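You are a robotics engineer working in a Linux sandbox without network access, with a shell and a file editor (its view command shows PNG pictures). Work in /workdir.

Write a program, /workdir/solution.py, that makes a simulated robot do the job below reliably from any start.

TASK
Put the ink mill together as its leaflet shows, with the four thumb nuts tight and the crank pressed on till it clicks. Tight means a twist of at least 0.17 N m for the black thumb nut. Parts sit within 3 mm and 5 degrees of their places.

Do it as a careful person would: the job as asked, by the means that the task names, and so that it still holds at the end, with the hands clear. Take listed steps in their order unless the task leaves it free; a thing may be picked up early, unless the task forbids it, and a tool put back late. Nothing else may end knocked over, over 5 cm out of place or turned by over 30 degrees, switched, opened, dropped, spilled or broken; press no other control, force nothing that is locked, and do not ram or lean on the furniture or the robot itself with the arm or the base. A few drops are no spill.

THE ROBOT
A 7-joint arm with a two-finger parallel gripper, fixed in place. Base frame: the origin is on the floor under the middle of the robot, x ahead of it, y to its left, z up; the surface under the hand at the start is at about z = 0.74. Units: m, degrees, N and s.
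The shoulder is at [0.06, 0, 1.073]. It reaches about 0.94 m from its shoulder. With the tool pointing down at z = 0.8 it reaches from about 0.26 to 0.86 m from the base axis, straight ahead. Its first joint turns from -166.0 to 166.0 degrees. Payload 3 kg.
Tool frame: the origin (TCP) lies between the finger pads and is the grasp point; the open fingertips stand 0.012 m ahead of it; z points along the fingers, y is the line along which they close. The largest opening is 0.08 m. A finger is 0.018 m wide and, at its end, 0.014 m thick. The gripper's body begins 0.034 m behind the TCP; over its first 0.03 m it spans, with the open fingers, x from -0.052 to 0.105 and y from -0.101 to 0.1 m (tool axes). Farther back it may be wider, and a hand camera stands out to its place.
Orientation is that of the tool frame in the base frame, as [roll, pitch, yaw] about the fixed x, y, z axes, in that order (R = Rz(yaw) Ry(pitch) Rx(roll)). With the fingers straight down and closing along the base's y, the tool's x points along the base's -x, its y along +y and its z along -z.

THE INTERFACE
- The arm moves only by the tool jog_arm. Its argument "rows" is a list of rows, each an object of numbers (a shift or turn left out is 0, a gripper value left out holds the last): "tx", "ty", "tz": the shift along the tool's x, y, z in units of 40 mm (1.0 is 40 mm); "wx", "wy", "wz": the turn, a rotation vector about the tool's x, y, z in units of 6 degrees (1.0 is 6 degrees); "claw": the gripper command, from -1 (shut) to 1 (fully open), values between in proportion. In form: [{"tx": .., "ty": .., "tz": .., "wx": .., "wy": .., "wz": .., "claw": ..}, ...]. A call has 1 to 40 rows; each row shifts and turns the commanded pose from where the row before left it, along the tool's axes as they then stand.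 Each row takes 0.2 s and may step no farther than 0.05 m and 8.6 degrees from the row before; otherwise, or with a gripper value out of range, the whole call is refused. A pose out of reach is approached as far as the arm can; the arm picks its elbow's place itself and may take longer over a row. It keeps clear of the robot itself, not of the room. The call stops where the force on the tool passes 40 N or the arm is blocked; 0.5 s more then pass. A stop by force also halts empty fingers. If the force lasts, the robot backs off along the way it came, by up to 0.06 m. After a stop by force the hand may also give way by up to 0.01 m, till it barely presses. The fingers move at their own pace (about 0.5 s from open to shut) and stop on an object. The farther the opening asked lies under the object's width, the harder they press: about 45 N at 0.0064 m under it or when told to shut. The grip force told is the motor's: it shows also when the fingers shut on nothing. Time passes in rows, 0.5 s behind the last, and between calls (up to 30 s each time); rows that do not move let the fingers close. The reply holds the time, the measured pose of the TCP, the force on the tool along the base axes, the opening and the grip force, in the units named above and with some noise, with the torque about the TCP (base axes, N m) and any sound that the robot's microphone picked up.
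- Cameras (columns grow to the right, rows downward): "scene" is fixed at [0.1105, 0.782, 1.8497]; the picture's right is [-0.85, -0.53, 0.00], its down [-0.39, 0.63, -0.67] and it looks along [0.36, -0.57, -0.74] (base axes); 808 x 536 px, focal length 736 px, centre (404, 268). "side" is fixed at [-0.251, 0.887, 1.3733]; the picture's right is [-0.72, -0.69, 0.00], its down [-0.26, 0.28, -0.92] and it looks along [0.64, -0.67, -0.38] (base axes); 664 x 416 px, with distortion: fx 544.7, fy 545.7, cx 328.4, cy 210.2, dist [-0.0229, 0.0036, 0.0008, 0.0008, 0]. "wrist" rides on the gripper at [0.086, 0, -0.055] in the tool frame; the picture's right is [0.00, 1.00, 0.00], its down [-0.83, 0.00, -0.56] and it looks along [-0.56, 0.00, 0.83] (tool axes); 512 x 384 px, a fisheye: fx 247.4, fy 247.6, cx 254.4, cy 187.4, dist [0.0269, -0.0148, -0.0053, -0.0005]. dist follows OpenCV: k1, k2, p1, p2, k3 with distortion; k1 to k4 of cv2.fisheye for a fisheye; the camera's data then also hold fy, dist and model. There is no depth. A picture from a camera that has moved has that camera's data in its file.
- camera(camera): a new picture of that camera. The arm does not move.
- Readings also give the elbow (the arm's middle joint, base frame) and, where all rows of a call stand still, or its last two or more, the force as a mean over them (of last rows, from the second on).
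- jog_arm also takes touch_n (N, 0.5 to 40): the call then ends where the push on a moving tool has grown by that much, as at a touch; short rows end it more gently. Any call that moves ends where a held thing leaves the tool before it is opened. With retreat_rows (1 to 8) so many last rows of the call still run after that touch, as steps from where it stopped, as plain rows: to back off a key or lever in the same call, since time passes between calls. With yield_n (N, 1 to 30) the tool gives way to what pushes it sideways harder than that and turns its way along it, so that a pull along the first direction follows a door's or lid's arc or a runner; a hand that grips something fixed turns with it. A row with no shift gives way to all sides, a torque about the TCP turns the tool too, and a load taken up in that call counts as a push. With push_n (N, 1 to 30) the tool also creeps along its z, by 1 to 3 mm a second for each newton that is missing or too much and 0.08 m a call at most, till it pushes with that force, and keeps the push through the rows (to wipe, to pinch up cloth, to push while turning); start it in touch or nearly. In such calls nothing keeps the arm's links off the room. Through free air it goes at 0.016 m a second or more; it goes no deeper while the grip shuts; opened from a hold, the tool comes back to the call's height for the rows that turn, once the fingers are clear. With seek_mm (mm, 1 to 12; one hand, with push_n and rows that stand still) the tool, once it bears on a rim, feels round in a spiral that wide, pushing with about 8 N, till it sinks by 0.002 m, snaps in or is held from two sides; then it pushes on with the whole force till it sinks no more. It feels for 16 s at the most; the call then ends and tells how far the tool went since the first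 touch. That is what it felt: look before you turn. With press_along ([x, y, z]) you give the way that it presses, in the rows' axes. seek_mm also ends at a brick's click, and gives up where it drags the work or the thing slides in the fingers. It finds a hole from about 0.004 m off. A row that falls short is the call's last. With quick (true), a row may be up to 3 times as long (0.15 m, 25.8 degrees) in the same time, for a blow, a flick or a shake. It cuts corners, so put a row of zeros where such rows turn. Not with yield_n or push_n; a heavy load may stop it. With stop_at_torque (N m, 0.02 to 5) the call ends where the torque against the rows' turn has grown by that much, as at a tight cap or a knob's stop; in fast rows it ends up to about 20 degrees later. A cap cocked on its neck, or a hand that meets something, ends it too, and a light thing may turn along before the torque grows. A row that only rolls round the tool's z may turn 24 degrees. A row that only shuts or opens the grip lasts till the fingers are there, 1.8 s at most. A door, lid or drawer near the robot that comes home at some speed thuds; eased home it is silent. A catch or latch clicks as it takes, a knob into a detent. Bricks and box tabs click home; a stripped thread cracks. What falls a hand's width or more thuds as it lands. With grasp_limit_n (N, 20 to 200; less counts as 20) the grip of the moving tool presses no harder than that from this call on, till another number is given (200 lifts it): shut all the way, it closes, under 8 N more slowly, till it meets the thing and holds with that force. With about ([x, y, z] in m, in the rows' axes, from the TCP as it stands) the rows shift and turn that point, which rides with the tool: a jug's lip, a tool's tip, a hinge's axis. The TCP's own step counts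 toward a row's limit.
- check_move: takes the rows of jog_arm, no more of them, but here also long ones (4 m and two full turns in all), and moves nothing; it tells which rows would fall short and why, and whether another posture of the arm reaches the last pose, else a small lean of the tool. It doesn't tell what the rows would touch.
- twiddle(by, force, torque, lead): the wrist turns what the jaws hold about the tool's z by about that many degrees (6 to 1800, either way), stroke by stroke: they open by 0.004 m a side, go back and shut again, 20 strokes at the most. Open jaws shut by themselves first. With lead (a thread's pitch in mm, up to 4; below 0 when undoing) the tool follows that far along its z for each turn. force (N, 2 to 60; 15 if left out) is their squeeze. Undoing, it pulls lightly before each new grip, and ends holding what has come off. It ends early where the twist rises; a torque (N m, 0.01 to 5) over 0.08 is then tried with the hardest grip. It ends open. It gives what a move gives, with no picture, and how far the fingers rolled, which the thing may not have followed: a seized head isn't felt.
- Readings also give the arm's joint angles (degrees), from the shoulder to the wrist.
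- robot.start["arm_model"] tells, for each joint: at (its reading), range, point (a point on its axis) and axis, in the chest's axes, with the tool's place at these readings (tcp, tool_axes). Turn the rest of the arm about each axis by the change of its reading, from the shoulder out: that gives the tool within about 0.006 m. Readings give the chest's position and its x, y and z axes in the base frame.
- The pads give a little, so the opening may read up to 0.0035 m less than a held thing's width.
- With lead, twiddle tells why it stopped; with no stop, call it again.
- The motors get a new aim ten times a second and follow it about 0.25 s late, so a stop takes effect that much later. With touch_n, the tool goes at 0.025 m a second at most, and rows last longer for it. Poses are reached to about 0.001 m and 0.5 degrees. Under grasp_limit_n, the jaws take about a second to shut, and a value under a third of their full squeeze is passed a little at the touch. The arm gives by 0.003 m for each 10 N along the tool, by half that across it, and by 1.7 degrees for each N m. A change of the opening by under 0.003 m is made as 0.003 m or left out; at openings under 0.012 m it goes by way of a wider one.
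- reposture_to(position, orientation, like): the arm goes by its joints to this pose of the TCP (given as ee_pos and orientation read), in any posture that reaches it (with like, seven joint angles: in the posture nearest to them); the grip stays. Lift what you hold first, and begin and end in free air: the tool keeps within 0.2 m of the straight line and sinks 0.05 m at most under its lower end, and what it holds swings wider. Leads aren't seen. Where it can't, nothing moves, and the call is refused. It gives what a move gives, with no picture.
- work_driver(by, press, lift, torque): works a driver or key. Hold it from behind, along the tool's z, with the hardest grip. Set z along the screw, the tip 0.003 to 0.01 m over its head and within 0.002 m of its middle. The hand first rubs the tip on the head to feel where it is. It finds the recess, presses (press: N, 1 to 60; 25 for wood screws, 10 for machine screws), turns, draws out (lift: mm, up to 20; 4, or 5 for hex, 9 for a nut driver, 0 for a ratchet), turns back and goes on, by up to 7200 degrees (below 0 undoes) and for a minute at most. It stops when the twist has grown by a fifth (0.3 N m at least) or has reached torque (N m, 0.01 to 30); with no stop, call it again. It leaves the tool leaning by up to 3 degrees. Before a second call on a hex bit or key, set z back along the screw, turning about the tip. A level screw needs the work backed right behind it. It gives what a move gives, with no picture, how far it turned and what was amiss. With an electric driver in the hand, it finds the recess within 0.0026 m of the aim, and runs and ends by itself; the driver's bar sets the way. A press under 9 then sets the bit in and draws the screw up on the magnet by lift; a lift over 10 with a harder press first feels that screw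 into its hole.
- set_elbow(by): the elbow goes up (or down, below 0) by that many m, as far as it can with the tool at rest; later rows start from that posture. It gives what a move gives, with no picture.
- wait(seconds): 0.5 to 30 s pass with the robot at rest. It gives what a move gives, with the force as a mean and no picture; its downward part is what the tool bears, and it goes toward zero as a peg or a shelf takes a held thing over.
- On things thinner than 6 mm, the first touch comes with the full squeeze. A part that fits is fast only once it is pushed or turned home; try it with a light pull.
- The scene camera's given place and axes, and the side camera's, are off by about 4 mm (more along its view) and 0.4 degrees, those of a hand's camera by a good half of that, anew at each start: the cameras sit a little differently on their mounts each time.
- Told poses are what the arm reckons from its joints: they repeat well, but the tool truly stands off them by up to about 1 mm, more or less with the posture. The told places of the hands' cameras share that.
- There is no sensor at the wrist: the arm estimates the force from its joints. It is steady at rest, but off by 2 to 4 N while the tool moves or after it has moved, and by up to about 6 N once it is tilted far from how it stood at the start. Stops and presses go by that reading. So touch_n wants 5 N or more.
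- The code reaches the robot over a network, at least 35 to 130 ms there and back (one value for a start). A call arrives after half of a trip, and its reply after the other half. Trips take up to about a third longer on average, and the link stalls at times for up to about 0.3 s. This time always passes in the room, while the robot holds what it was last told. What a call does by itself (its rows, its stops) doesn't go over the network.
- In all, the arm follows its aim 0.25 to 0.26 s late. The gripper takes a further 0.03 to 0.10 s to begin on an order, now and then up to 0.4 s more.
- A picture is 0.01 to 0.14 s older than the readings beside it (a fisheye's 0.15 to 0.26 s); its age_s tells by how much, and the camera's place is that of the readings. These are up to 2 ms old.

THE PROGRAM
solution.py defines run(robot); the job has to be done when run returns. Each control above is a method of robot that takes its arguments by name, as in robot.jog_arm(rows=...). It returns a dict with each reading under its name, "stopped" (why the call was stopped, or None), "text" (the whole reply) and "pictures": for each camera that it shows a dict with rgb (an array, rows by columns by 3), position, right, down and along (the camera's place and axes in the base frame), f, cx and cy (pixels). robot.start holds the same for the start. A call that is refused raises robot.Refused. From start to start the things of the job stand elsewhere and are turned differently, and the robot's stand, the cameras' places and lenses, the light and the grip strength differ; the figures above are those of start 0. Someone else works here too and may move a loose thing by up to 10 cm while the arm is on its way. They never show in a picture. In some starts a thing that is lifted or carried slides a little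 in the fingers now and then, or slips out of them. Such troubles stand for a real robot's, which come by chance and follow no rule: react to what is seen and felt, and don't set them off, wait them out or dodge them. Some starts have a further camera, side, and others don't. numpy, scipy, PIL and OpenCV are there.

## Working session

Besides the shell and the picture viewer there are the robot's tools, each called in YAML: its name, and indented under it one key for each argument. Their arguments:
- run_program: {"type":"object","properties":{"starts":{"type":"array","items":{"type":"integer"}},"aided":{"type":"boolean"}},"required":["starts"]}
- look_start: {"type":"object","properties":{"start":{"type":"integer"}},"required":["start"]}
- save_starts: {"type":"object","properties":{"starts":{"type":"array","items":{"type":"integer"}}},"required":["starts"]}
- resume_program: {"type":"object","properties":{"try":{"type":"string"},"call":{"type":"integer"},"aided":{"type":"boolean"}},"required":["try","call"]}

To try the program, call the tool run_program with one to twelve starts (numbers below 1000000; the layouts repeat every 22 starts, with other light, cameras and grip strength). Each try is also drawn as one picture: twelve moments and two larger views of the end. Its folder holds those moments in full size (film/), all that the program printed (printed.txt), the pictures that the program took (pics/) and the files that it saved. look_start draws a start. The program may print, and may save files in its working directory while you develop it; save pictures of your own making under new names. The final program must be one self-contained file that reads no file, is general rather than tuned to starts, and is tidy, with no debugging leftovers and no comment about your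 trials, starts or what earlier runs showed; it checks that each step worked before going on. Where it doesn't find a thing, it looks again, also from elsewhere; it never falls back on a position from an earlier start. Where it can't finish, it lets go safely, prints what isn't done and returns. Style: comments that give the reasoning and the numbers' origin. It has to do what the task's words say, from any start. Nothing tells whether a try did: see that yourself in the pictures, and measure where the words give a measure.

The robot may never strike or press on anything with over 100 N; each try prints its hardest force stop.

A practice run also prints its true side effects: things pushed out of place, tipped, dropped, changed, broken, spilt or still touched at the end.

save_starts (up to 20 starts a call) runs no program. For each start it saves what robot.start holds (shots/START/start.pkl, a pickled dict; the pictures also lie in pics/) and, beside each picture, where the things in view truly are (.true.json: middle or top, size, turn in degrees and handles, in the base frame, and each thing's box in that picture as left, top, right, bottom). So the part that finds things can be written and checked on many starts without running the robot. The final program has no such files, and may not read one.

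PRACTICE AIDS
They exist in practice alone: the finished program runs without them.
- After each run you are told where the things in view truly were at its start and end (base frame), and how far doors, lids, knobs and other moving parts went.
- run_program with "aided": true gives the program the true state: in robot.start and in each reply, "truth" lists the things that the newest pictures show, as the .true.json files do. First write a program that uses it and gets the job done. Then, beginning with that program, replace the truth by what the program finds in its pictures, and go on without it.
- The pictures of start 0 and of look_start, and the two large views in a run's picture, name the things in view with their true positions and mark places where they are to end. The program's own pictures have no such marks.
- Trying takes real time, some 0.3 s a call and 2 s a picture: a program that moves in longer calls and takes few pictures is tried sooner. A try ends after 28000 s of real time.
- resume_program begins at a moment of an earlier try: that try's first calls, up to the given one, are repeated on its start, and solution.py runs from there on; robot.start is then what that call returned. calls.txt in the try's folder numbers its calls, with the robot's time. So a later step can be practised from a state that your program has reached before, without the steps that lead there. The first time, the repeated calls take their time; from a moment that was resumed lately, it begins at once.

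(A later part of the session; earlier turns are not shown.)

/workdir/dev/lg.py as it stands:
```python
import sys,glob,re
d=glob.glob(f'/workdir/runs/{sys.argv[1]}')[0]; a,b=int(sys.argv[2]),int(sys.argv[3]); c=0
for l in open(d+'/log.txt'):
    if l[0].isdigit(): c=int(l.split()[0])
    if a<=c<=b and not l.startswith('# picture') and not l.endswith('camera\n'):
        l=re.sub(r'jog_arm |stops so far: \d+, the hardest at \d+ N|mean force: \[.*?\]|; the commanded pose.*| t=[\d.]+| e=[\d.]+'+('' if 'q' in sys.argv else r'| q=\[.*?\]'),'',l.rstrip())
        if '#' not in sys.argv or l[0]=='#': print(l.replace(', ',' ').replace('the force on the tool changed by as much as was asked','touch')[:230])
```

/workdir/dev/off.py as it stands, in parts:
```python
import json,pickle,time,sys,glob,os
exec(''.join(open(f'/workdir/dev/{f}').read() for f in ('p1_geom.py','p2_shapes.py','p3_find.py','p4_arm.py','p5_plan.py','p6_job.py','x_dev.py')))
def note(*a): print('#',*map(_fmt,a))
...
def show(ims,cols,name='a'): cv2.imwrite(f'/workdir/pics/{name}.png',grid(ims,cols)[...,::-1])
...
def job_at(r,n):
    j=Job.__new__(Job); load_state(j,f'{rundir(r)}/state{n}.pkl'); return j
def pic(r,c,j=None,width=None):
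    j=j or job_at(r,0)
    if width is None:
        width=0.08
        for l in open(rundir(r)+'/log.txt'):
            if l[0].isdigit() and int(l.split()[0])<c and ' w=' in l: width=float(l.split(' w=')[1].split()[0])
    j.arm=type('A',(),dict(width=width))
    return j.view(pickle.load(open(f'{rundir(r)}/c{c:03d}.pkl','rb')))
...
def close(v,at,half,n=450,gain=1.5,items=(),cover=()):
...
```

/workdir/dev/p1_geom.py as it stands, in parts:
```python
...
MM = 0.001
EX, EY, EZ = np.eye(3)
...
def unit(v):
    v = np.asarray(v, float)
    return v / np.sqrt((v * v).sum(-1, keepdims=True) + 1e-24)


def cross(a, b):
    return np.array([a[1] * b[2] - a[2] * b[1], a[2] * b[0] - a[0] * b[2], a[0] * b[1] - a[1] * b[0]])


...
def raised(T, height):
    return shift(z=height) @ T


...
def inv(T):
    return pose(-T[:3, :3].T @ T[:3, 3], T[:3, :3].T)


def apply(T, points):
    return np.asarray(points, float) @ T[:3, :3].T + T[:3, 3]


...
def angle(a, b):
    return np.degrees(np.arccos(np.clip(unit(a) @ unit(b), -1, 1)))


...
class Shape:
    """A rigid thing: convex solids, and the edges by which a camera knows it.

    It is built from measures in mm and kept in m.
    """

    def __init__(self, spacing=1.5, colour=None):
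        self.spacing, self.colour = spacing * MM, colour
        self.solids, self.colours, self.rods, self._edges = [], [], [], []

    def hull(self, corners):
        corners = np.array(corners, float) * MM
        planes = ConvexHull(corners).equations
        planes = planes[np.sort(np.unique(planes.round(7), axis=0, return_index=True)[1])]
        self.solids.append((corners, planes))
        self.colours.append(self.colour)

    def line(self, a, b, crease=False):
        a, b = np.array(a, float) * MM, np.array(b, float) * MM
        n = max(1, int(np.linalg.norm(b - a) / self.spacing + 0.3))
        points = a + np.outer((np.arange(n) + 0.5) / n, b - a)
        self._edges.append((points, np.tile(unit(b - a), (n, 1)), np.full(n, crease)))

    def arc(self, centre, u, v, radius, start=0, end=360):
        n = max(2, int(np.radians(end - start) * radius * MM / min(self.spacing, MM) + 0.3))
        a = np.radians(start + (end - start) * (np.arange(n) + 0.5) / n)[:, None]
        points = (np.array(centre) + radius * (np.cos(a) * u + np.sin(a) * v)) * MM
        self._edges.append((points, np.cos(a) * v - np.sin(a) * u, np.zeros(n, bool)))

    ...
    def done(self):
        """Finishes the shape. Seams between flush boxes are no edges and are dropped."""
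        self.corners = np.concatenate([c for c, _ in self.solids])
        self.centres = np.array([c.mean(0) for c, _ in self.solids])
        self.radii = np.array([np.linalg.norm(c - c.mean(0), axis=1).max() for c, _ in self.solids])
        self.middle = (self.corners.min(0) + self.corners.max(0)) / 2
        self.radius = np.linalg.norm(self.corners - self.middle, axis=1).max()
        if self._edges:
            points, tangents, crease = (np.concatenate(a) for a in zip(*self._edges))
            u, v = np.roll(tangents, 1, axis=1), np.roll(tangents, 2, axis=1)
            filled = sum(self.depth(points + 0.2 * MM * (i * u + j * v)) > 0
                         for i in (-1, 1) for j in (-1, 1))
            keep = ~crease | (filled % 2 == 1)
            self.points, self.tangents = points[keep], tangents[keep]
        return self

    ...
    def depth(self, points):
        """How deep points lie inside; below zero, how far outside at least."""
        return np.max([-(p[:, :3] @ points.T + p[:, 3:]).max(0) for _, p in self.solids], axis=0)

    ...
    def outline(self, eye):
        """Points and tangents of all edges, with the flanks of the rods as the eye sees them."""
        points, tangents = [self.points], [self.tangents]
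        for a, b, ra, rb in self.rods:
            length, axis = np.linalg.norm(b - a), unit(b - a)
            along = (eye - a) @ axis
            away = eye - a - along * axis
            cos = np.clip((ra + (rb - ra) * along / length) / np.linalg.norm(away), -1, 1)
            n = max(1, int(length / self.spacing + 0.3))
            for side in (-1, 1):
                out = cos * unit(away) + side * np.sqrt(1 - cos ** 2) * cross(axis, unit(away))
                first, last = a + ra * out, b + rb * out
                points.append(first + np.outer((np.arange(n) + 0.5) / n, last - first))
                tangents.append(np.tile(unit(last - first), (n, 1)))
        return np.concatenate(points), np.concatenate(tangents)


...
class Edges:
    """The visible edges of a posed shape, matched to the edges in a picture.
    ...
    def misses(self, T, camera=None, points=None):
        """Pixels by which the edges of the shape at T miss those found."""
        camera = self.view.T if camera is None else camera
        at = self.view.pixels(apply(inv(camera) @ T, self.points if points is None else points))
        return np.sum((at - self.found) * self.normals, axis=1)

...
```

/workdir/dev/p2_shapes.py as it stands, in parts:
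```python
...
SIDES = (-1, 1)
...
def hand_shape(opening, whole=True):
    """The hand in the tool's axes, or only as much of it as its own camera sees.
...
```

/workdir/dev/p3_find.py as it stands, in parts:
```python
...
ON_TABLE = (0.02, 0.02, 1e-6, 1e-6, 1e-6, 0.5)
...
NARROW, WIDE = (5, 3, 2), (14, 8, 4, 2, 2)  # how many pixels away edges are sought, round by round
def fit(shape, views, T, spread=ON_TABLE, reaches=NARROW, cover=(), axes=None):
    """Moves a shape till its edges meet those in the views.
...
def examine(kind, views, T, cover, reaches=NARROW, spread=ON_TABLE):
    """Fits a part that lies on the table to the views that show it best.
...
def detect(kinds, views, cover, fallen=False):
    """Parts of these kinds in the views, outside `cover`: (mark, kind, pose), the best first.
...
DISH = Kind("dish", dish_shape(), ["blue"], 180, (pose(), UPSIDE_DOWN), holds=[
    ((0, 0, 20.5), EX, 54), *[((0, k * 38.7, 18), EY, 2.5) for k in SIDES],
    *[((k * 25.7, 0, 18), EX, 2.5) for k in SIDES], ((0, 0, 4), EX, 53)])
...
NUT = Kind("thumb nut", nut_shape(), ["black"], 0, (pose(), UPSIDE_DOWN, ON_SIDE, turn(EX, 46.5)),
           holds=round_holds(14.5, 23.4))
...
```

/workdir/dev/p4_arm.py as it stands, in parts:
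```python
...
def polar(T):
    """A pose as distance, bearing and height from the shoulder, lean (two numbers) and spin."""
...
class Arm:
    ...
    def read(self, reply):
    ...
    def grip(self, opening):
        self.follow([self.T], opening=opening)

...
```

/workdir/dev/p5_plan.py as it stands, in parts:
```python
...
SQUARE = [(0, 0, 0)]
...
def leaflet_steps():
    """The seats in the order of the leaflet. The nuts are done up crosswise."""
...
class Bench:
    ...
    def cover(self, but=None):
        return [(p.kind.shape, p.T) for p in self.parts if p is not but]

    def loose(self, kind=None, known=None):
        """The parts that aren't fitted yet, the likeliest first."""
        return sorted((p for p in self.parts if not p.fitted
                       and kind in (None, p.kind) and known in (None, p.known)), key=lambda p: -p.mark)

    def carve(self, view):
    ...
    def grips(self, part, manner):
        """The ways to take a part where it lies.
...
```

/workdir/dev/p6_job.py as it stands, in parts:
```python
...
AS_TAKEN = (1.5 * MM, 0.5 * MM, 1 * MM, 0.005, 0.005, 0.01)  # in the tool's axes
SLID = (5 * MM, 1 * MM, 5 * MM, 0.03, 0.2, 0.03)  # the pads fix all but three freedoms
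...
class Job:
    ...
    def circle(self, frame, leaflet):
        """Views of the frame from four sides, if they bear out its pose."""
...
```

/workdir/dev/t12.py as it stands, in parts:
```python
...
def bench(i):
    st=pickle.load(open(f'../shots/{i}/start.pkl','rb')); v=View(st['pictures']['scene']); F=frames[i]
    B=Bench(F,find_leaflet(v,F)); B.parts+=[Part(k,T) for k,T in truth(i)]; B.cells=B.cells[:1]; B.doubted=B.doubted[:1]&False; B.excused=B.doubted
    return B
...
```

View /workdir/pics/a.png

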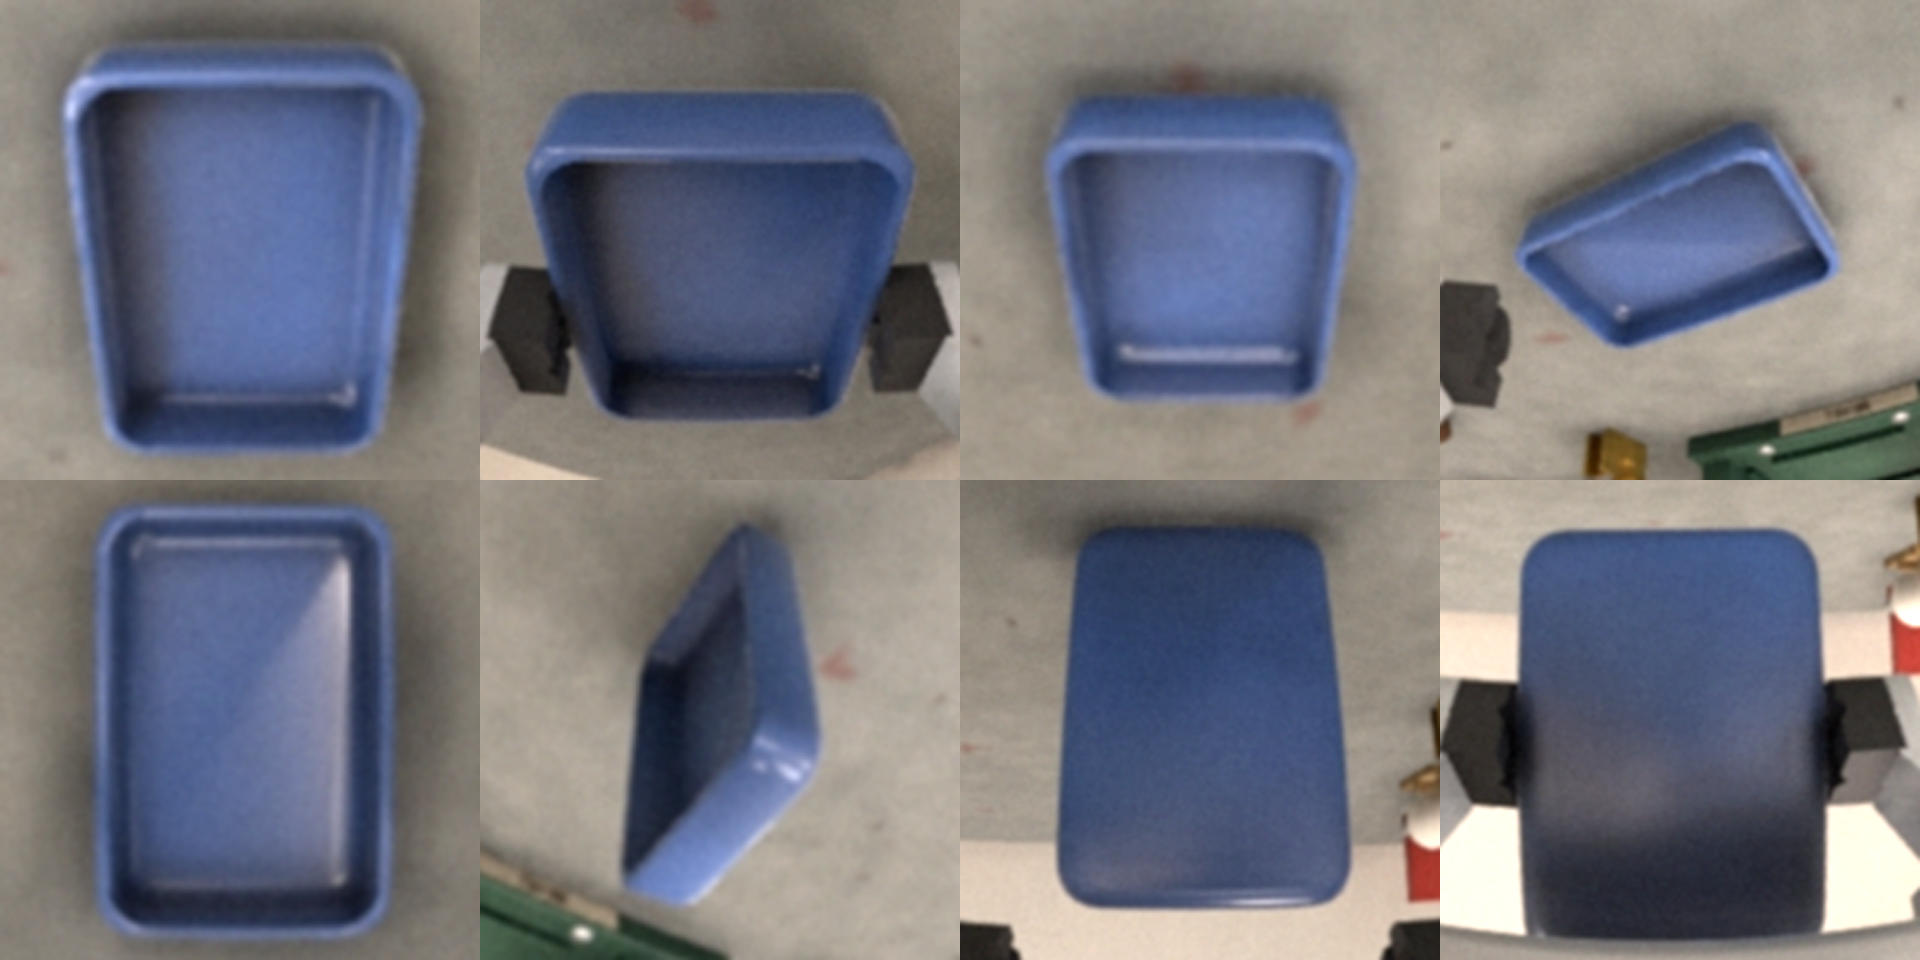

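```bash
cd /workdir/dev; grep -n -E 'found thumb nut|MISS|gone|TROUBLE' ../runs/015_start28/log.txt | head -20; cat t12.py; cat > t.py <<'E'
exec(open('off.py').read())
j=job_at('015_start28',15); b=j.bench
for p in b.loose(): print(p.kind.name,p.T[:3,3],apply(inv(b.frame.T),p.T[:3,3]))
im=np.zeros((900,900,3),np.uint8)
def uv(P): return np.int32(np.c_[450-(P[:,1]-b.frame.T[1,3])*700,450-(P[:,0]-b.frame.T[0,3])*700])
for mask,col in ((~b.doubted,(0,0,1)),(b.doubted&b.excused,(0,1,0)),(b.doubted&~b.excused,(1,0.3,0.3))):
    c=b.cells[mask]; c=c[np.argsort(c[:,2])]
    for (u,v),z in zip(uv(c),c[:,2]): cv2.circle(im,(int(u),int(v)),3,tuple(int(k*(60+195*(z-0.74)/0.13)) for k in col),-1)
for p in b.parts:
    for u,v in uv(apply(p.T,p.kind.points[::3])): cv2.circle(im,(int(u),int(v)),0,(255,255,0),-1)
a=cv2.imread('/workdir/runs/015_start28/film/11_1140s.png')[...,::-1]; print(a.shape)
a=cv2.resize(a,(int(a.shape[1]*900/a.shape[0]),900))
cv2.imwrite('/workdir/pics/a.png',np.hstack([im,a])[...,::-1])
E
python t.py
```

```text
33:# found thumb nut 0.892 [0.0519 0.264 -0.000363] 0
35:# found thumb nut 0.838 [-0.141 0.426 -0.000451] 0
37:# found thumb nut 0.812 [-0.22 0.206 -0.000206] 0
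51:# found thumb nut 0.305 [-0.0474 -0.154 8.37e-05] 0
53:# found thumb nut 0.248 [-0.137 -0.282 0.000242] 0
58:# found thumb nut 0.214 [0.0617 -0.0777 -3.16e-05] 0
258:# MISS it isn't where it was
272:# TROUBLE it isn't where it was
311:# found thumb nut 0.209 [-0.0206 -0.102 2.27e-05] 0
672:# found thumb nut 0.646 [-0.0452 0.468 -0.000527] 0
770:# TROUBLE the fingers don't get hold of it
781:# TROUBLE the fingers don't get hold of it
792:# TROUBLE the fingers don't get hold of it
803:# TROUBLE the fingers don't get hold of it
814:# TROUBLE the fingers don't get hold of it
825:# TROUBLE the fingers don't get hold of it
836:# TROUBLE the fingers don't get hold of it
849:# TROUBLE the fingers don't get hold of it
860:# TROUBLE the fingers don't get hold of it
871:# TROUBLE the fingers don't get hold of it
from off import *
frames=pickle.load(open('frames.pkl','rb'))
def bench(i):
    st=pickle.load(open(f'../shots/{i}/start.pkl','rb')); v=View(st['pictures']['scene']); F=frames[i]
    B=Bench(F,find_leaflet(v,F)); B.parts+=[Part(k,T) for k,T in truth(i)]; B.cells=B.cells[:1]; B.doubted=B.doubted[:1]&False; B.excused=B.doubted
    return B
def play(B,p,seat,n=5):
    s=f'{seat.kind.name[:3]}{polar(p.T)[0]:.2f}'
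    for _ in range(n):
        pl=B.plan([p],seat)
        if not pl: return s+' NONE!'
        skew=gap(pl.grip@pl.in_hand,p.T)[1]; T2=pl.goal@inv(pl.in_hand)
        s+=f"{'' if pl.rest is None else '>'}(w{pl.width*1000:.0f} l{angle(pl.grip[:3,2],-EZ):.0f}/{angle(T2[:3,2],-EZ):.0f} c{pl.cost:.1f}{'' if skew<1 else ' SKEW%d'%skew}"
        if pl.rest is not None: s+=f" t{p.kind.tilt(pl.rest):.0f} e{gap(pl.goal,pl.rest)[1]:.0f} d{(pl.goal-p.kind.on_table(pl.goal))[2,3]*1000:.0f}"
        s+=')'
        if B.route(raised(pl.grip,0.04),raised(T2,0.04),pl.width,pl) is None: s+='NOROUTE'
        if pl.rest is None: return s
        p.T=pl.rest; p.detours+=p.kind.tilt(p.T)<20
    return s+' NOEND'
if __name__=='__main__':
  for i in map(int,sys.argv[1:]):
    B=bench(i); F=B.frame.T; t0=time.time(); o=[]
    for seat in leaflet_steps():
        c=B.loose(seat.kind)
        if not c and seat.kind is CRANK:
            for yaw in (0,90,180,270):
                p=Part(CRANK,F@shift(-0.15,-0.2)@turn(EZ,yaw)@CRANK.rests[yaw//90%2]); B.parts.append(p); o.append(play(B,p,seat)); B.parts.remove(p)
            continue
        if not c:
            B.parts.append(Part(seat.kind,seat.poses(F)[0],fitted=True)); continue
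        p=min(c,key=lambda p:polar(p.T)[0]); o.append(play(B,p,seat))
        p.T=seat.poses(F)[0]; p.fitted=True
    print(i,round(time.time()-t0),*[x for x in o if 'NO' in x or 'SKEW' in x or x.count('>')>1 or x[:3]=='cra' and i<4],sum('>' in x for x in o),flush=True)
hopper [0.72 0.27 0.74] [ 0.05  0.39 -0.  ]
crank [ 0.5  -0.41  0.75] [-0.16 -0.29  0.01]
guard [ 0.69 -0.45  0.74] [ 0.03 -0.33  0.  ]
thumb nut [0.62 0.35 0.74] [-0.05  0.47 -0.  ]
(400, 640, 3)
```

View /workdir/pics/a.png

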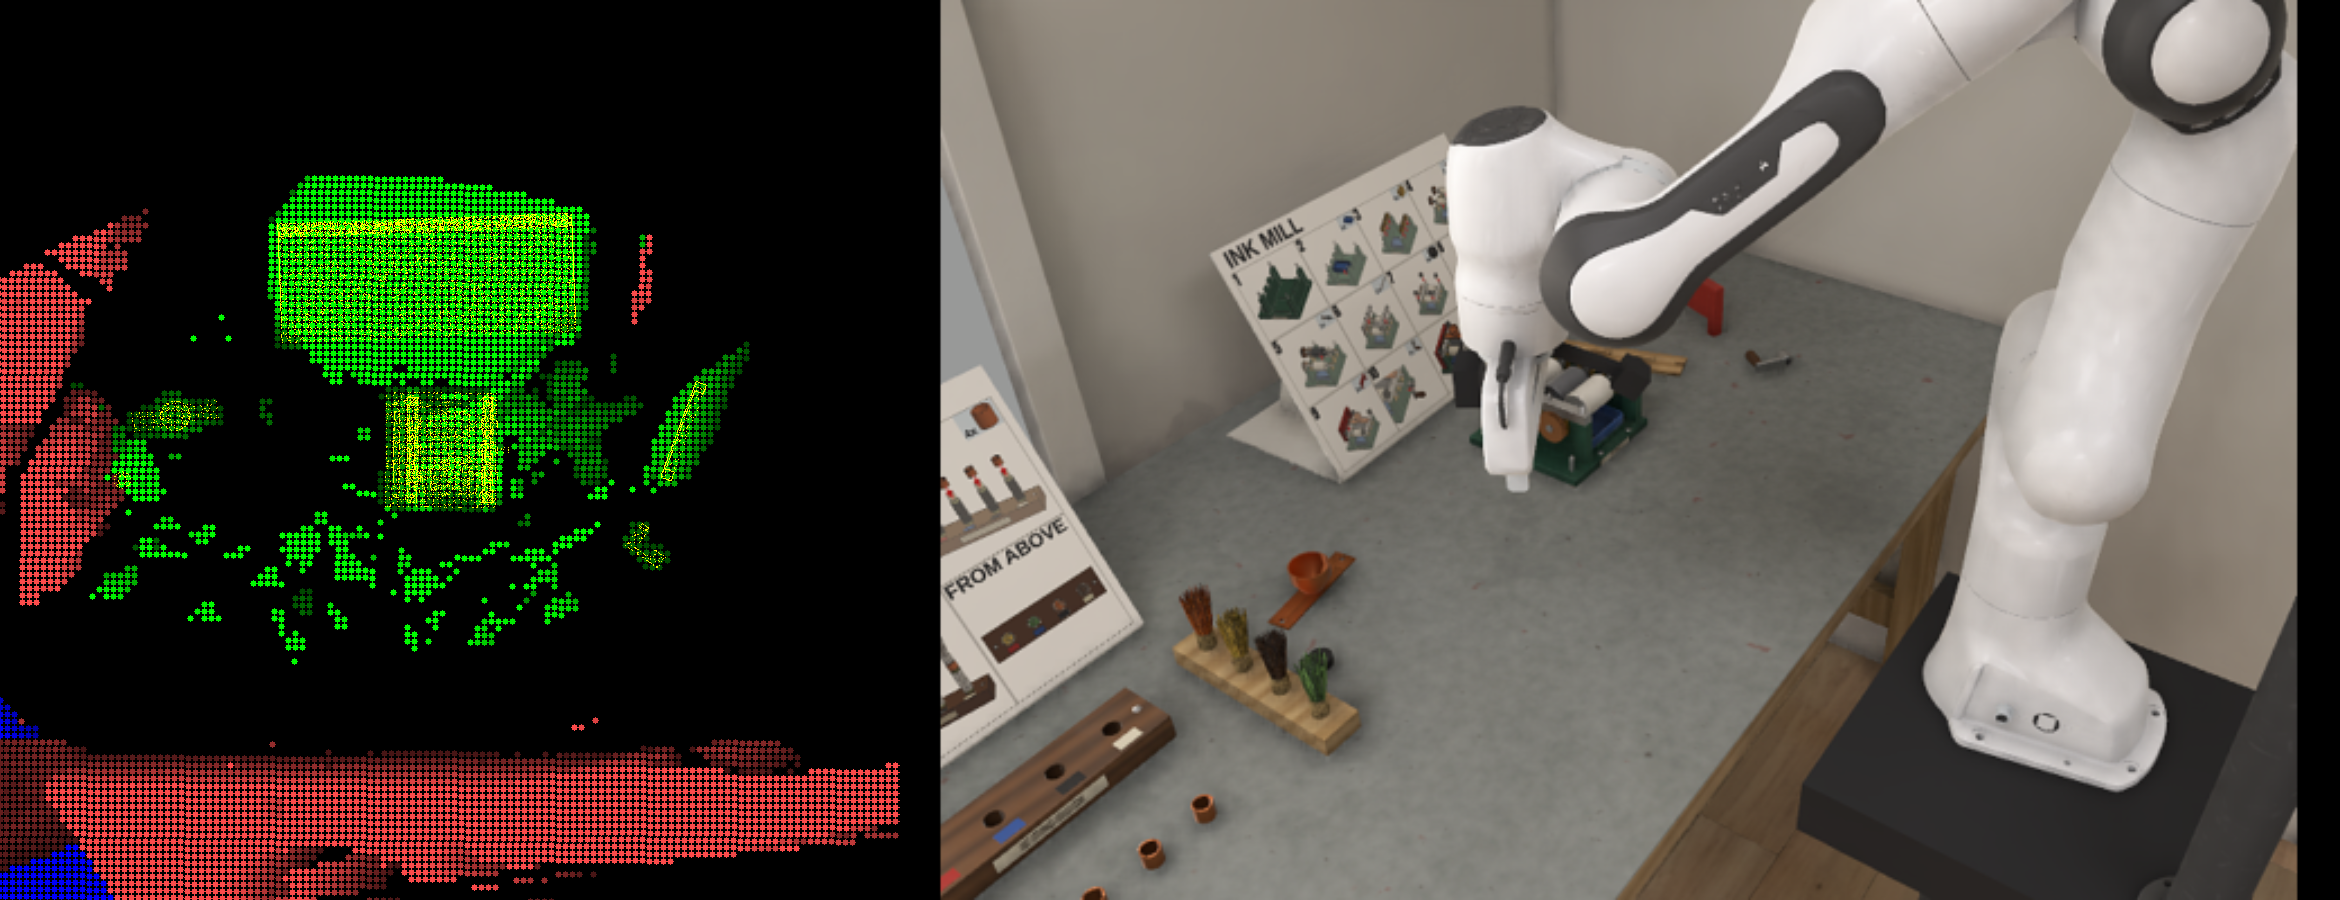

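```bash
cd /workdir/dev; python lg.py 015_start28 481 560 | grep -E 'take|force|stopped' | cut -c1-200 | head -40; cat > t.py <<'E'
exec(open('off.py').read())
def hits(b,T,opening,grow=3):
    cells = b.cells[b.doubted & ~b.excused]
    cells = cells[np.abs(cells - T[:3, 3]).max(1) < 0.2]
    return int(np.sum(hand_shape(round(opening, 3)).depth(apply(inv(T), cells)) > -grow * MM))
r='015_start28'; j=job_at(r,15); b=j.bench; p=b.loose(NUT)[0]
for rnd in range(2):
    g=b.grips(p,SQUARE)
    print(sorted((round(angle(x.grip[:3,2],-EZ)),hits(b,x.grip,x.opening),round(polar(x.grip)[5])) for x in g if angle(x.grip[:3,2],-EZ)<5))
    print(sorted((hits(b,x.grip,x.opening),round(angle(x.grip[:3,2],-EZ)),round(polar(x.grip)[5])) for x in g)[:12])
    b.carve(pic(r,452,j))
steps=leaflet_steps()
for d in sorted(glob.glob('/workdir/runs/015*')):
    r=d.split('/')[-1]; o=[]
    for n in range(19):
        if not os.path.exists(f'{d}/state{n}.pkl'): break
        b=job_at(r,n).bench
        for p in b.loose(steps[n].kind,True)[:6]:
            if n in (0,1,7,9,10,12,16,17,18):
                g=[x for x in b.grips(p,SQUARE) if angle(x.grip[:3,2],-EZ)<5]
                h=[hits(b,x.grip,x.opening) for x in g]
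                if h and max(h)>2: o.append(f'{p.kind.name[:3]}{min(h)}-{max(h)}')
    print(r,*o,flush=True)
E
python t.py
```

```text
# take 3.71 True 0.0234 0.037 [0.664 31.7 0.755 0 -0 -1.68] skew 2.06e-16 [2.97e-09 -6.83e-09 14.5]
484 ((rows 9) (touch_n 6)) p=[0.6253 0.3488 0.7986] F=[-1.3 0.3 0.1] M=[0.01 -0.16 -0.13] w=0.0367 g=0.0 stopped in row 2: touch
# take 3.66 True 0.0234 0.037 [0.667 31.6 0.755 0 -0 148] skew 9.67e-19 [1.82e-09 7.56e-09 14.5]
490 ((rows 10) (touch_n 6)) p=[0.6286 0.3487 0.7989] F=[-2.0 -0.8 1.0] M=[0.1 -0.07 -0.11] w=0.0367 g=0.1 stopped in row 2: touch
# take 3.59 True 0.0234 0.037 [0.664 31.8 0.755 0 -0 -31.8] skew 6.61e-19 [-2.34e-09 -7.85e-09 14.5]
497 ((rows 10) (touch_n 6)) p=[0.6248 0.3506 0.7987] F=[-0.4 -1.3 1.3] M=[0.24 0.01 -0.24] w=0.0367 g=0.1 stopped in row 3: touch
# take 3.72 True 0.0234 0.037 [0.666 31.6 0.755 0 -0 118] skew 2.24e-15 [6.49e-09 5.78e-09 14.5]
503 ((rows 10) (touch_n 6)) p=[0.6281 0.3494 0.7984] F=[-0.5 -1.8 0.7] M=[0.2 0.05 -0.18] w=0.0367 g=0.0 stopped in row 2: touch
# take 3.71 True 0.0234 0.037 [0.668 31.7 0.755 0 -0 178] skew 2.16e-15 [-1.96e-10 8.11e-09 14.5]
509 ((rows 9) (touch_n 6)) p=[0.6289 0.3508 0.7985] F=[-0.8 -0.9 1.3] M=[0.21 0.02 -0.17] w=0.0367 g=0.0 stopped in row 3: touch
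# take 3.7 True 0.0234 0.037 [0.665 31.8 0.755 0 -0 -61.9] skew 4.45e-16 [-9.04e-09 -4.84e-09 14.5]
515 ((rows 9) (touch_n 6)) p=[0.6258 0.3508 0.7984] F=[-1.6 -0.4 1.8] M=[0.18 -0.09 -0.15] w=0.0367 g=0.1 stopped in row 3: touch
# take 4.55 True 0.0234 0.034 [0.663 31.7 0.762 7.58 -14.1 -61.7] skew 16 [-9.64e-09 0 22.5]
521 ((rows 10) (touch_n 6)) p=[0.6255 0.3483 0.7791] F=[-0.4 -1.3 0.8] M=[0.25 0.0 -0.14] w=0.0337 g=0.0 stopped in row 9: touch
# take 4.18 True 0.0234 0.034 [0.664 31.5 0.762 7.64 -14.1 119] skew 16 [1.08e-08 0 22.5]
528 ((rows 9) (touch_n 6)) p=[0.6261 0.3473 0.7793] F=[0.1 -1.1 1.2] M=[0.06 0.08 -0.03] w=0.0337 g=0.1 stopped in row 7: touch
531 ((rows 39)) p=[0.6294 0.3507 0.8247] F=[-0.9 -0.8 0.5] M=[-0.03 -0.17 -0.26] w=0.0337 g=0.1  / stopped in row 39: the force on the tool passed its limit at 40 N (the readings are from after the st
535 ((rows 25)) p=[0.6313 0.3503 0.8253] F=[-1.0 0.8 1.8] M=[0.03 -0.29 -0.17] w=0.0337 g=0.1  / stopped in row 25: the force on the tool passed its limit at 40 N (the readings are from after the stop
# TROUBLE the arm was stopped on its way
539 ((rows 24)) p=[0.6306 0.3509 0.8251] F=[-1.6 -1.5 0.2] M=[0.23 -0.43 -0.31] w=0.0337 g=0.1  / stopped in row 24: the force on the tool passed its limit at 40 N (the readings are from after the sto
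543 ((rows 24)) p=[0.6302 0.3505 0.825] F=[-0.9 -2.5 1.1] M=[0.33 -0.23 -0.28] w=0.0337 g=0.1  / stopped in row 24: the force on the tool passed its limit at 40 N (the readings are from after the stop
# TROUBLE the arm was stopped on its way
# take 5.78 True 0.0234 0.032 [0.668 31.7 0.762 -7.6 14.1 118] skew 16 [1.24e-08 0 22.2]
550 ((rows 11) (touch_n 6)) p=[0.6327 0.3546 0.8155] F=[-0.8 -0.7 -0.7] M=[-0.04 -0.06 -0.19] w=0.0337 g=0.0  / stopped in row 3: touch
[(0, 34, 58), (0, 83, 88), (0, 103, -92), (0, 109, 28), (0, 161, -32), (0, 162, 148), (0, 163, -2), (0, 188, 178), (0, 201, 118), (0, 210, -62)]
[(2, 40, -122), (3, 20, 58), (3, 30, 58), (5, 10, 58), (8, 40, -92), (13, 30, -92), (13, 30, 88), (16, 20, 88), (17, 20, -92), (20, 30, 28), (32, 20, 28), (34, 0, 58)]
[(0, 31, 58), (0, 78, 88), (0, 99, -92), (0, 104, 28), (0, 144, -32), (0, 145, 148), (0, 158, -2), (0, 184, 178), (0, 194, 118), (0, 203, -62)]
[(1, 40, -122), (2, 20, 58), (2, 30, 58), (4, 10, 58), (7, 40, -92), (12, 30, -92), (12, 30, 88), (15, 20, 88), (16, 20, -92), (18, 30, 28), (30, 20, 28), (31, 0, 58)]
015_start23 bea0-15 thu0-58
015_start24 bea1-36
015_start25 bea0-3
015_start26 dis0-5 cap5-251
015_start27 cap481-596 thu0-12
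015_start28 thu0-49
015_start29 dis0-33 bea1-4
015_start30
015_start32 bea33-173 cap62-80
015_start33 dis0-30
015_start34 cap7-8
015_start36
```

```bash
cd /workdir/dev; cp -r . ../dev_backup_a 2>/dev/null; python - <<'E'
import re
def sub(f,a,b,n=1):
    s=open(f).read(); assert s.count(a)>=1,(f,a); open(f,'w').write(s.replace(a,b) if n==0 else s.replace(a,b,n))
sub('p1_geom.py','''    It is built from measures in mm and kept in m.
    """
''','''    It is built from measures in mm and kept in m. What is added takes the
    `colour` and the `lip` that are set then. A lip is a rounded edge round the
    z axis, which shows only where one of its two faces is turned from the eye;
    it is 1 where the wall below it faces outward, and -1 where it faces inward.
    """
''')
sub('p1_geom.py','''        self.spacing, self.colour = spacing * MM, colour
''','''        self.spacing, self.colour, self.lip = spacing * MM, colour, 0
''')
sub('p1_geom.py','np.tile(unit(b - a), (n, 1)), np.full(n, crease)))','np.tile(unit(b - a), (n, 1)), [crease] * n, [self.lip] * n))')
sub('p1_geom.py','np.cos(a) * v - np.sin(a) * u, np.zeros(n, bool)))','np.cos(a) * v - np.sin(a) * u, [False] * n, [self.lip] * n))')
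sub('p1_geom.py','points, tangents, crease = (','points, tangents, crease, lip = (')
sub('p1_geom.py','''            self.points, self.tangents = points[keep], tangents[keep]
''','''            walls = np.cross(tangents, EZ)
            walls *= (lip * np.sign(np.sum(walls * points, axis=1)))[:, None]
            self.points, self.tangents, self.walls = points[keep], tangents[keep], walls[keep]
''')
sub('p1_geom.py','''        """Points and tangents of all edges, with the flanks of the rods as the eye sees them."""
        points, tangents = [self.points], [self.tangents]
''','''        """Points and tangents of all edges, with the lips and the rods' flanks as the eye sees them."""
        sight = eye - self.points
        sharp = np.sum(self.walls * sight, axis=1) * sight[:, 2] <= 0
        points, tangents = [self.points[sharp]], [self.tangents[sharp]]
''')
E
cat > t16.py <<'E'
exec(open('off.py').read())
def dish(P):
    s = Shape(1.5, "blue")
    ox,oy,r,oz,ix,iy,ir,iz,bx,by,br,bz=P
    for s.lip, x, y, r_, z in ((1,ox,oy,r,oz), (-1,ix,iy,ir,iz), (-1,bx,by,br,bz)):
        for j in SIDES:
            s.line((j * x, r_ - y, z), (j * x, y - r_, z))
            s.line((r_ - x, j * y, z), (x - r_, j * y, z))
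            for k in SIDES:
                s.arc((j * (x - r_), k * (y - r_), z), j * EX, k * EY, r_, 0, 90)
    s.hull([(j * (x - a), k * (y - b), z) for j in SIDES for k in SIDES
            for x, y, z in ((ox,oy,min(oz,iz)), (bx-.1,by-.1, 0)) for a, b in ((0, 8), (2.4, 2.4), (8, 0))])
    return s.done()
cases=[]
for d in sorted(glob.glob('/workdir/runs/015*')):
    r=d.split('/')[-1]; j=job_at(r,0); p=j.bench.loose(DISH)[0]
    names=[l.split()[2] for l in itertools.takewhile(lambda l:'==== step 1 ' not in l,open(d+'/log.txt')) if l.startswith('# picture')]
    c=int([n for n in names if 'near' in n][0][1:4]); v=pic(r,c,j); cov=j.bench.cover(p)
    T=examine(DISH,[v],p.T,cov,WIDE)[0]; cases.append((r,'near',v,T,ON_TABLE,cov,None))
    c=int([n for n in names if 'held' in n][0][1:4]); v=pic(r,c,j)
    G=raised(v.tool,0.7604-v.tool[2,3]); H=inv(G)@T; H[1,3]=0
    cases.append((r,'held',v,fit(DISH.shape,[v],v.tool@H,SLID,(8,5,3,2),cov,v.tool)[0],AS_TAKEN,cov,v.tool))
def score(P,verbose=False):
    sh=dish(P) if P is not None else DISH.shape; o=[]; e2=[]
    for r,tag,v,T,spread,cov,axes in cases:
        T2,s=fit(sh,[v],T,spread,(4,3,2),cov,axes); o.append(s)
        e=Edges(v,sh,T2,2,[*cov,*v.cover]); m=e.misses(T2); e2.append(np.sum(e.share*np.exp(-.5*(m/.5)**2)*(e.strength>6))/e.share.sum())
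    if verbose: print(np.round(o[::2],2),'\n',np.round(o[1::2],2))
    return np.mean(e2)
P=np.array([26.8, 39.8, 8, 15.5,24.7, 37.7, 6, 15.5,26, 39, 7, 0.8])
print(score(None,True)); best=score(P,True); print(best)
for step in (0.4,0.2):
    for i in range(12):
        for sg in (1,-1):
            while True:
                Q=P.copy(); Q[i]+=sg*step*(2 if i%4==2 else 1); s=score(Q)
                if s>best+0.001: P,best=Q,s
                else: break
    print(P,best,flush=True)
score(P,True); sh=dish(P)
show([close(v,apply(T,sh.middle),0.055,400,1.5,[(sh,fit(sh,[v],T,sp,(4,3,2),cov,ax)[0])],cov) for r,tag,v,T,sp,cov,ax in cases[12:24]],4)
E
time python t16.py
```

```text
[0.93 0.74 0.87 0.73 0.79 0.81 0.9  0.78 0.6  0.86 0.82 0.71] 
 [0.76 0.57 0.78 0.67 0.57 0.7  0.73 0.58 0.86 0.58 0.16 0.67]
0.541919303519413
[0.92 0.72 0.65 0.65 0.73 0.75 0.78 0.78 0.54 0.79 0.77 0.51] 
 [0.9  0.78 0.89 0.95 0.94 0.78 0.92 0.88 0.88 0.87 0.25 0.88]
0.6110413045669746
[26.8 38.6  8.  15.5 24.7 37.7  6.8 15.5 26.4 39.   7.   1.2] 0.6556284528290957
[26.8 38.6  8.  15.5 24.9 37.5  6.8 15.3 26.4 39.   7.   1.2] 0.6664349919606852
[0.9  0.79 0.81 0.71 0.89 0.9  0.92 0.77 0.65 0.83 0.77 0.62] 
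 [0.9  0.81 0.94 0.93 0.94 0.8  0.93 0.93 0.92 0.88 0.26 0.88]
real	0m12.873s
user	0m12.669s
sys	0m0.278s
```

View /workdir/pics/a.png

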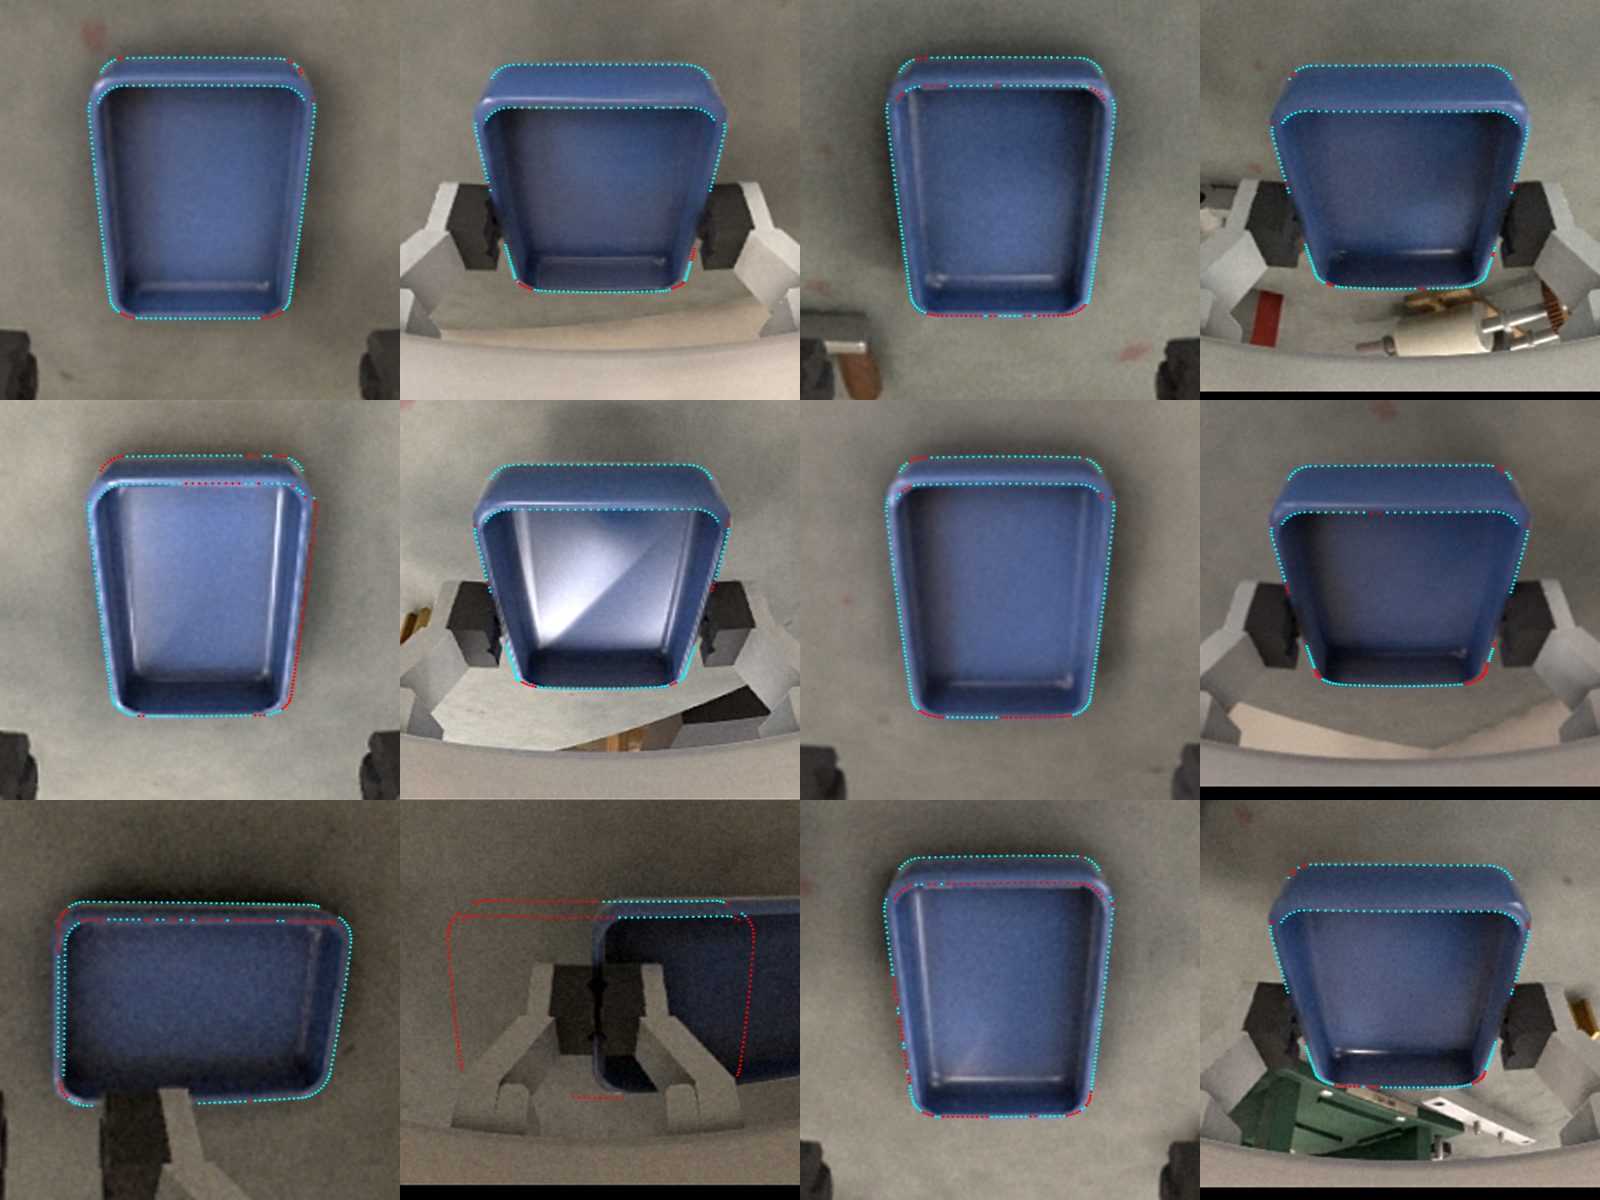

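```bash
cd /workdir/dev; python - <<'E'
s=open('t16.py').read()
a=s.index('P=np.array([26.8'); 
s=s[:a]+'''del cases[21]
rng=np.random.default_rng(0)
P=np.array([26.7, 39, 8, 15,24.8, 37.3, 6.5, 15,26.4, 39, 7.5, 1.2]); best=score(P,True); print(best)
for it in range(500):
    Q=P+rng.normal(size=12)*0.25*np.array([1,1,2,1]*3)*(rng.random(12)<0.35); s=score(Q)
    if s>best: P,best=Q,s
print(P.round(1).tolist(),best); score(P,True)
'''
open('t16.py','w').write(s)
E
time python t16.py
```

```text
[0.86 0.83 0.77 0.77 0.87 0.91 0.91 0.76 0.67 0.77 0.71 0.88] 
 [0.91 0.79 0.91 0.91 0.92 0.76 0.92 0.92 0.91 0.86 0.77]
0.64871896435189
[26.9, 38.3, 9.4, 15.0, 24.9, 36.6, 6.6, 14.5, 25.1, 38.6, 6.1, 0.9] 0.7077863989419844
[0.82 0.93 0.88 0.88 0.91 0.82 0.97 0.94 0.72 0.95 0.75 0.87] 
 [0.89 0.83 0.93 0.94 0.91 0.85 0.92 0.89 0.92 0.89 0.74]
real	1m26.428s
user	1m26.311s
sys	0m0.194s
```

```bash
cd /workdir/dev; python - <<'E'
s=open('t16.py').read()
a=s.index('rng=np.random'); 
s=s[:a]+'''
r='015_start33'; j=job_at(r,0); p=j.bench.loose(DISH)[0]; cov=j.bench.cover(p)
for c in (42,44,46):
    v=pic(r,c,j); T=[T for m,k,T in detect([DISH],[v],cov)][0]; cases.append((r,'near',v,T,ON_TABLE,cov,None))
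cases+=[cases[20]]*2+[cases[-2]]
rng=np.random.default_rng(0)
P=np.array([26.9, 39.9, 8, 14,24.8, 37.8, 6.5, 15,26, 39, 7, 1.0]); best=score(P,True); print(best)
for it in range(500):
    Q=P+rng.normal(size=12)*0.25*np.array([1,1,2,1.5]*3)*(rng.random(12)<0.35); Q[1::4]=Q[0::4]+Q[1]-Q[0]; s=score(Q)
    if s>best: P,best=Q,s
print(P.round(1).tolist(),best); score(P,True)
'''
open('t16.py','w').write(s)
E
time python t16.py
```

```text
[0.87 0.76 0.84 0.75 0.87 0.87 0.78 0.73 0.64 0.64 0.83 0.9  0.64 0.83 0.64] 
 [0.83 0.75 0.9  0.92 0.88 0.81 0.89 0.85 0.88 0.85 0.76 0.66 0.99 0.83]
0.6021262783997451
[26.9, 39.5, 8.6, 15.2, 24.2, 36.8, 5.7, 14.8, 26.5, 39.0, 7.9, 1.8] 0.6780157852590211
[0.84 0.77 0.85 0.77 0.9  0.89 0.91 0.77 0.58 0.83 0.94 0.91 0.61 0.94 0.61] 
 [0.89 0.8  0.94 0.95 0.94 0.87 0.91 0.93 0.93 0.89 0.55 0.75 0.94 0.94]
real	1m55.318s
user	1m54.495s
sys	0m0.239s
```

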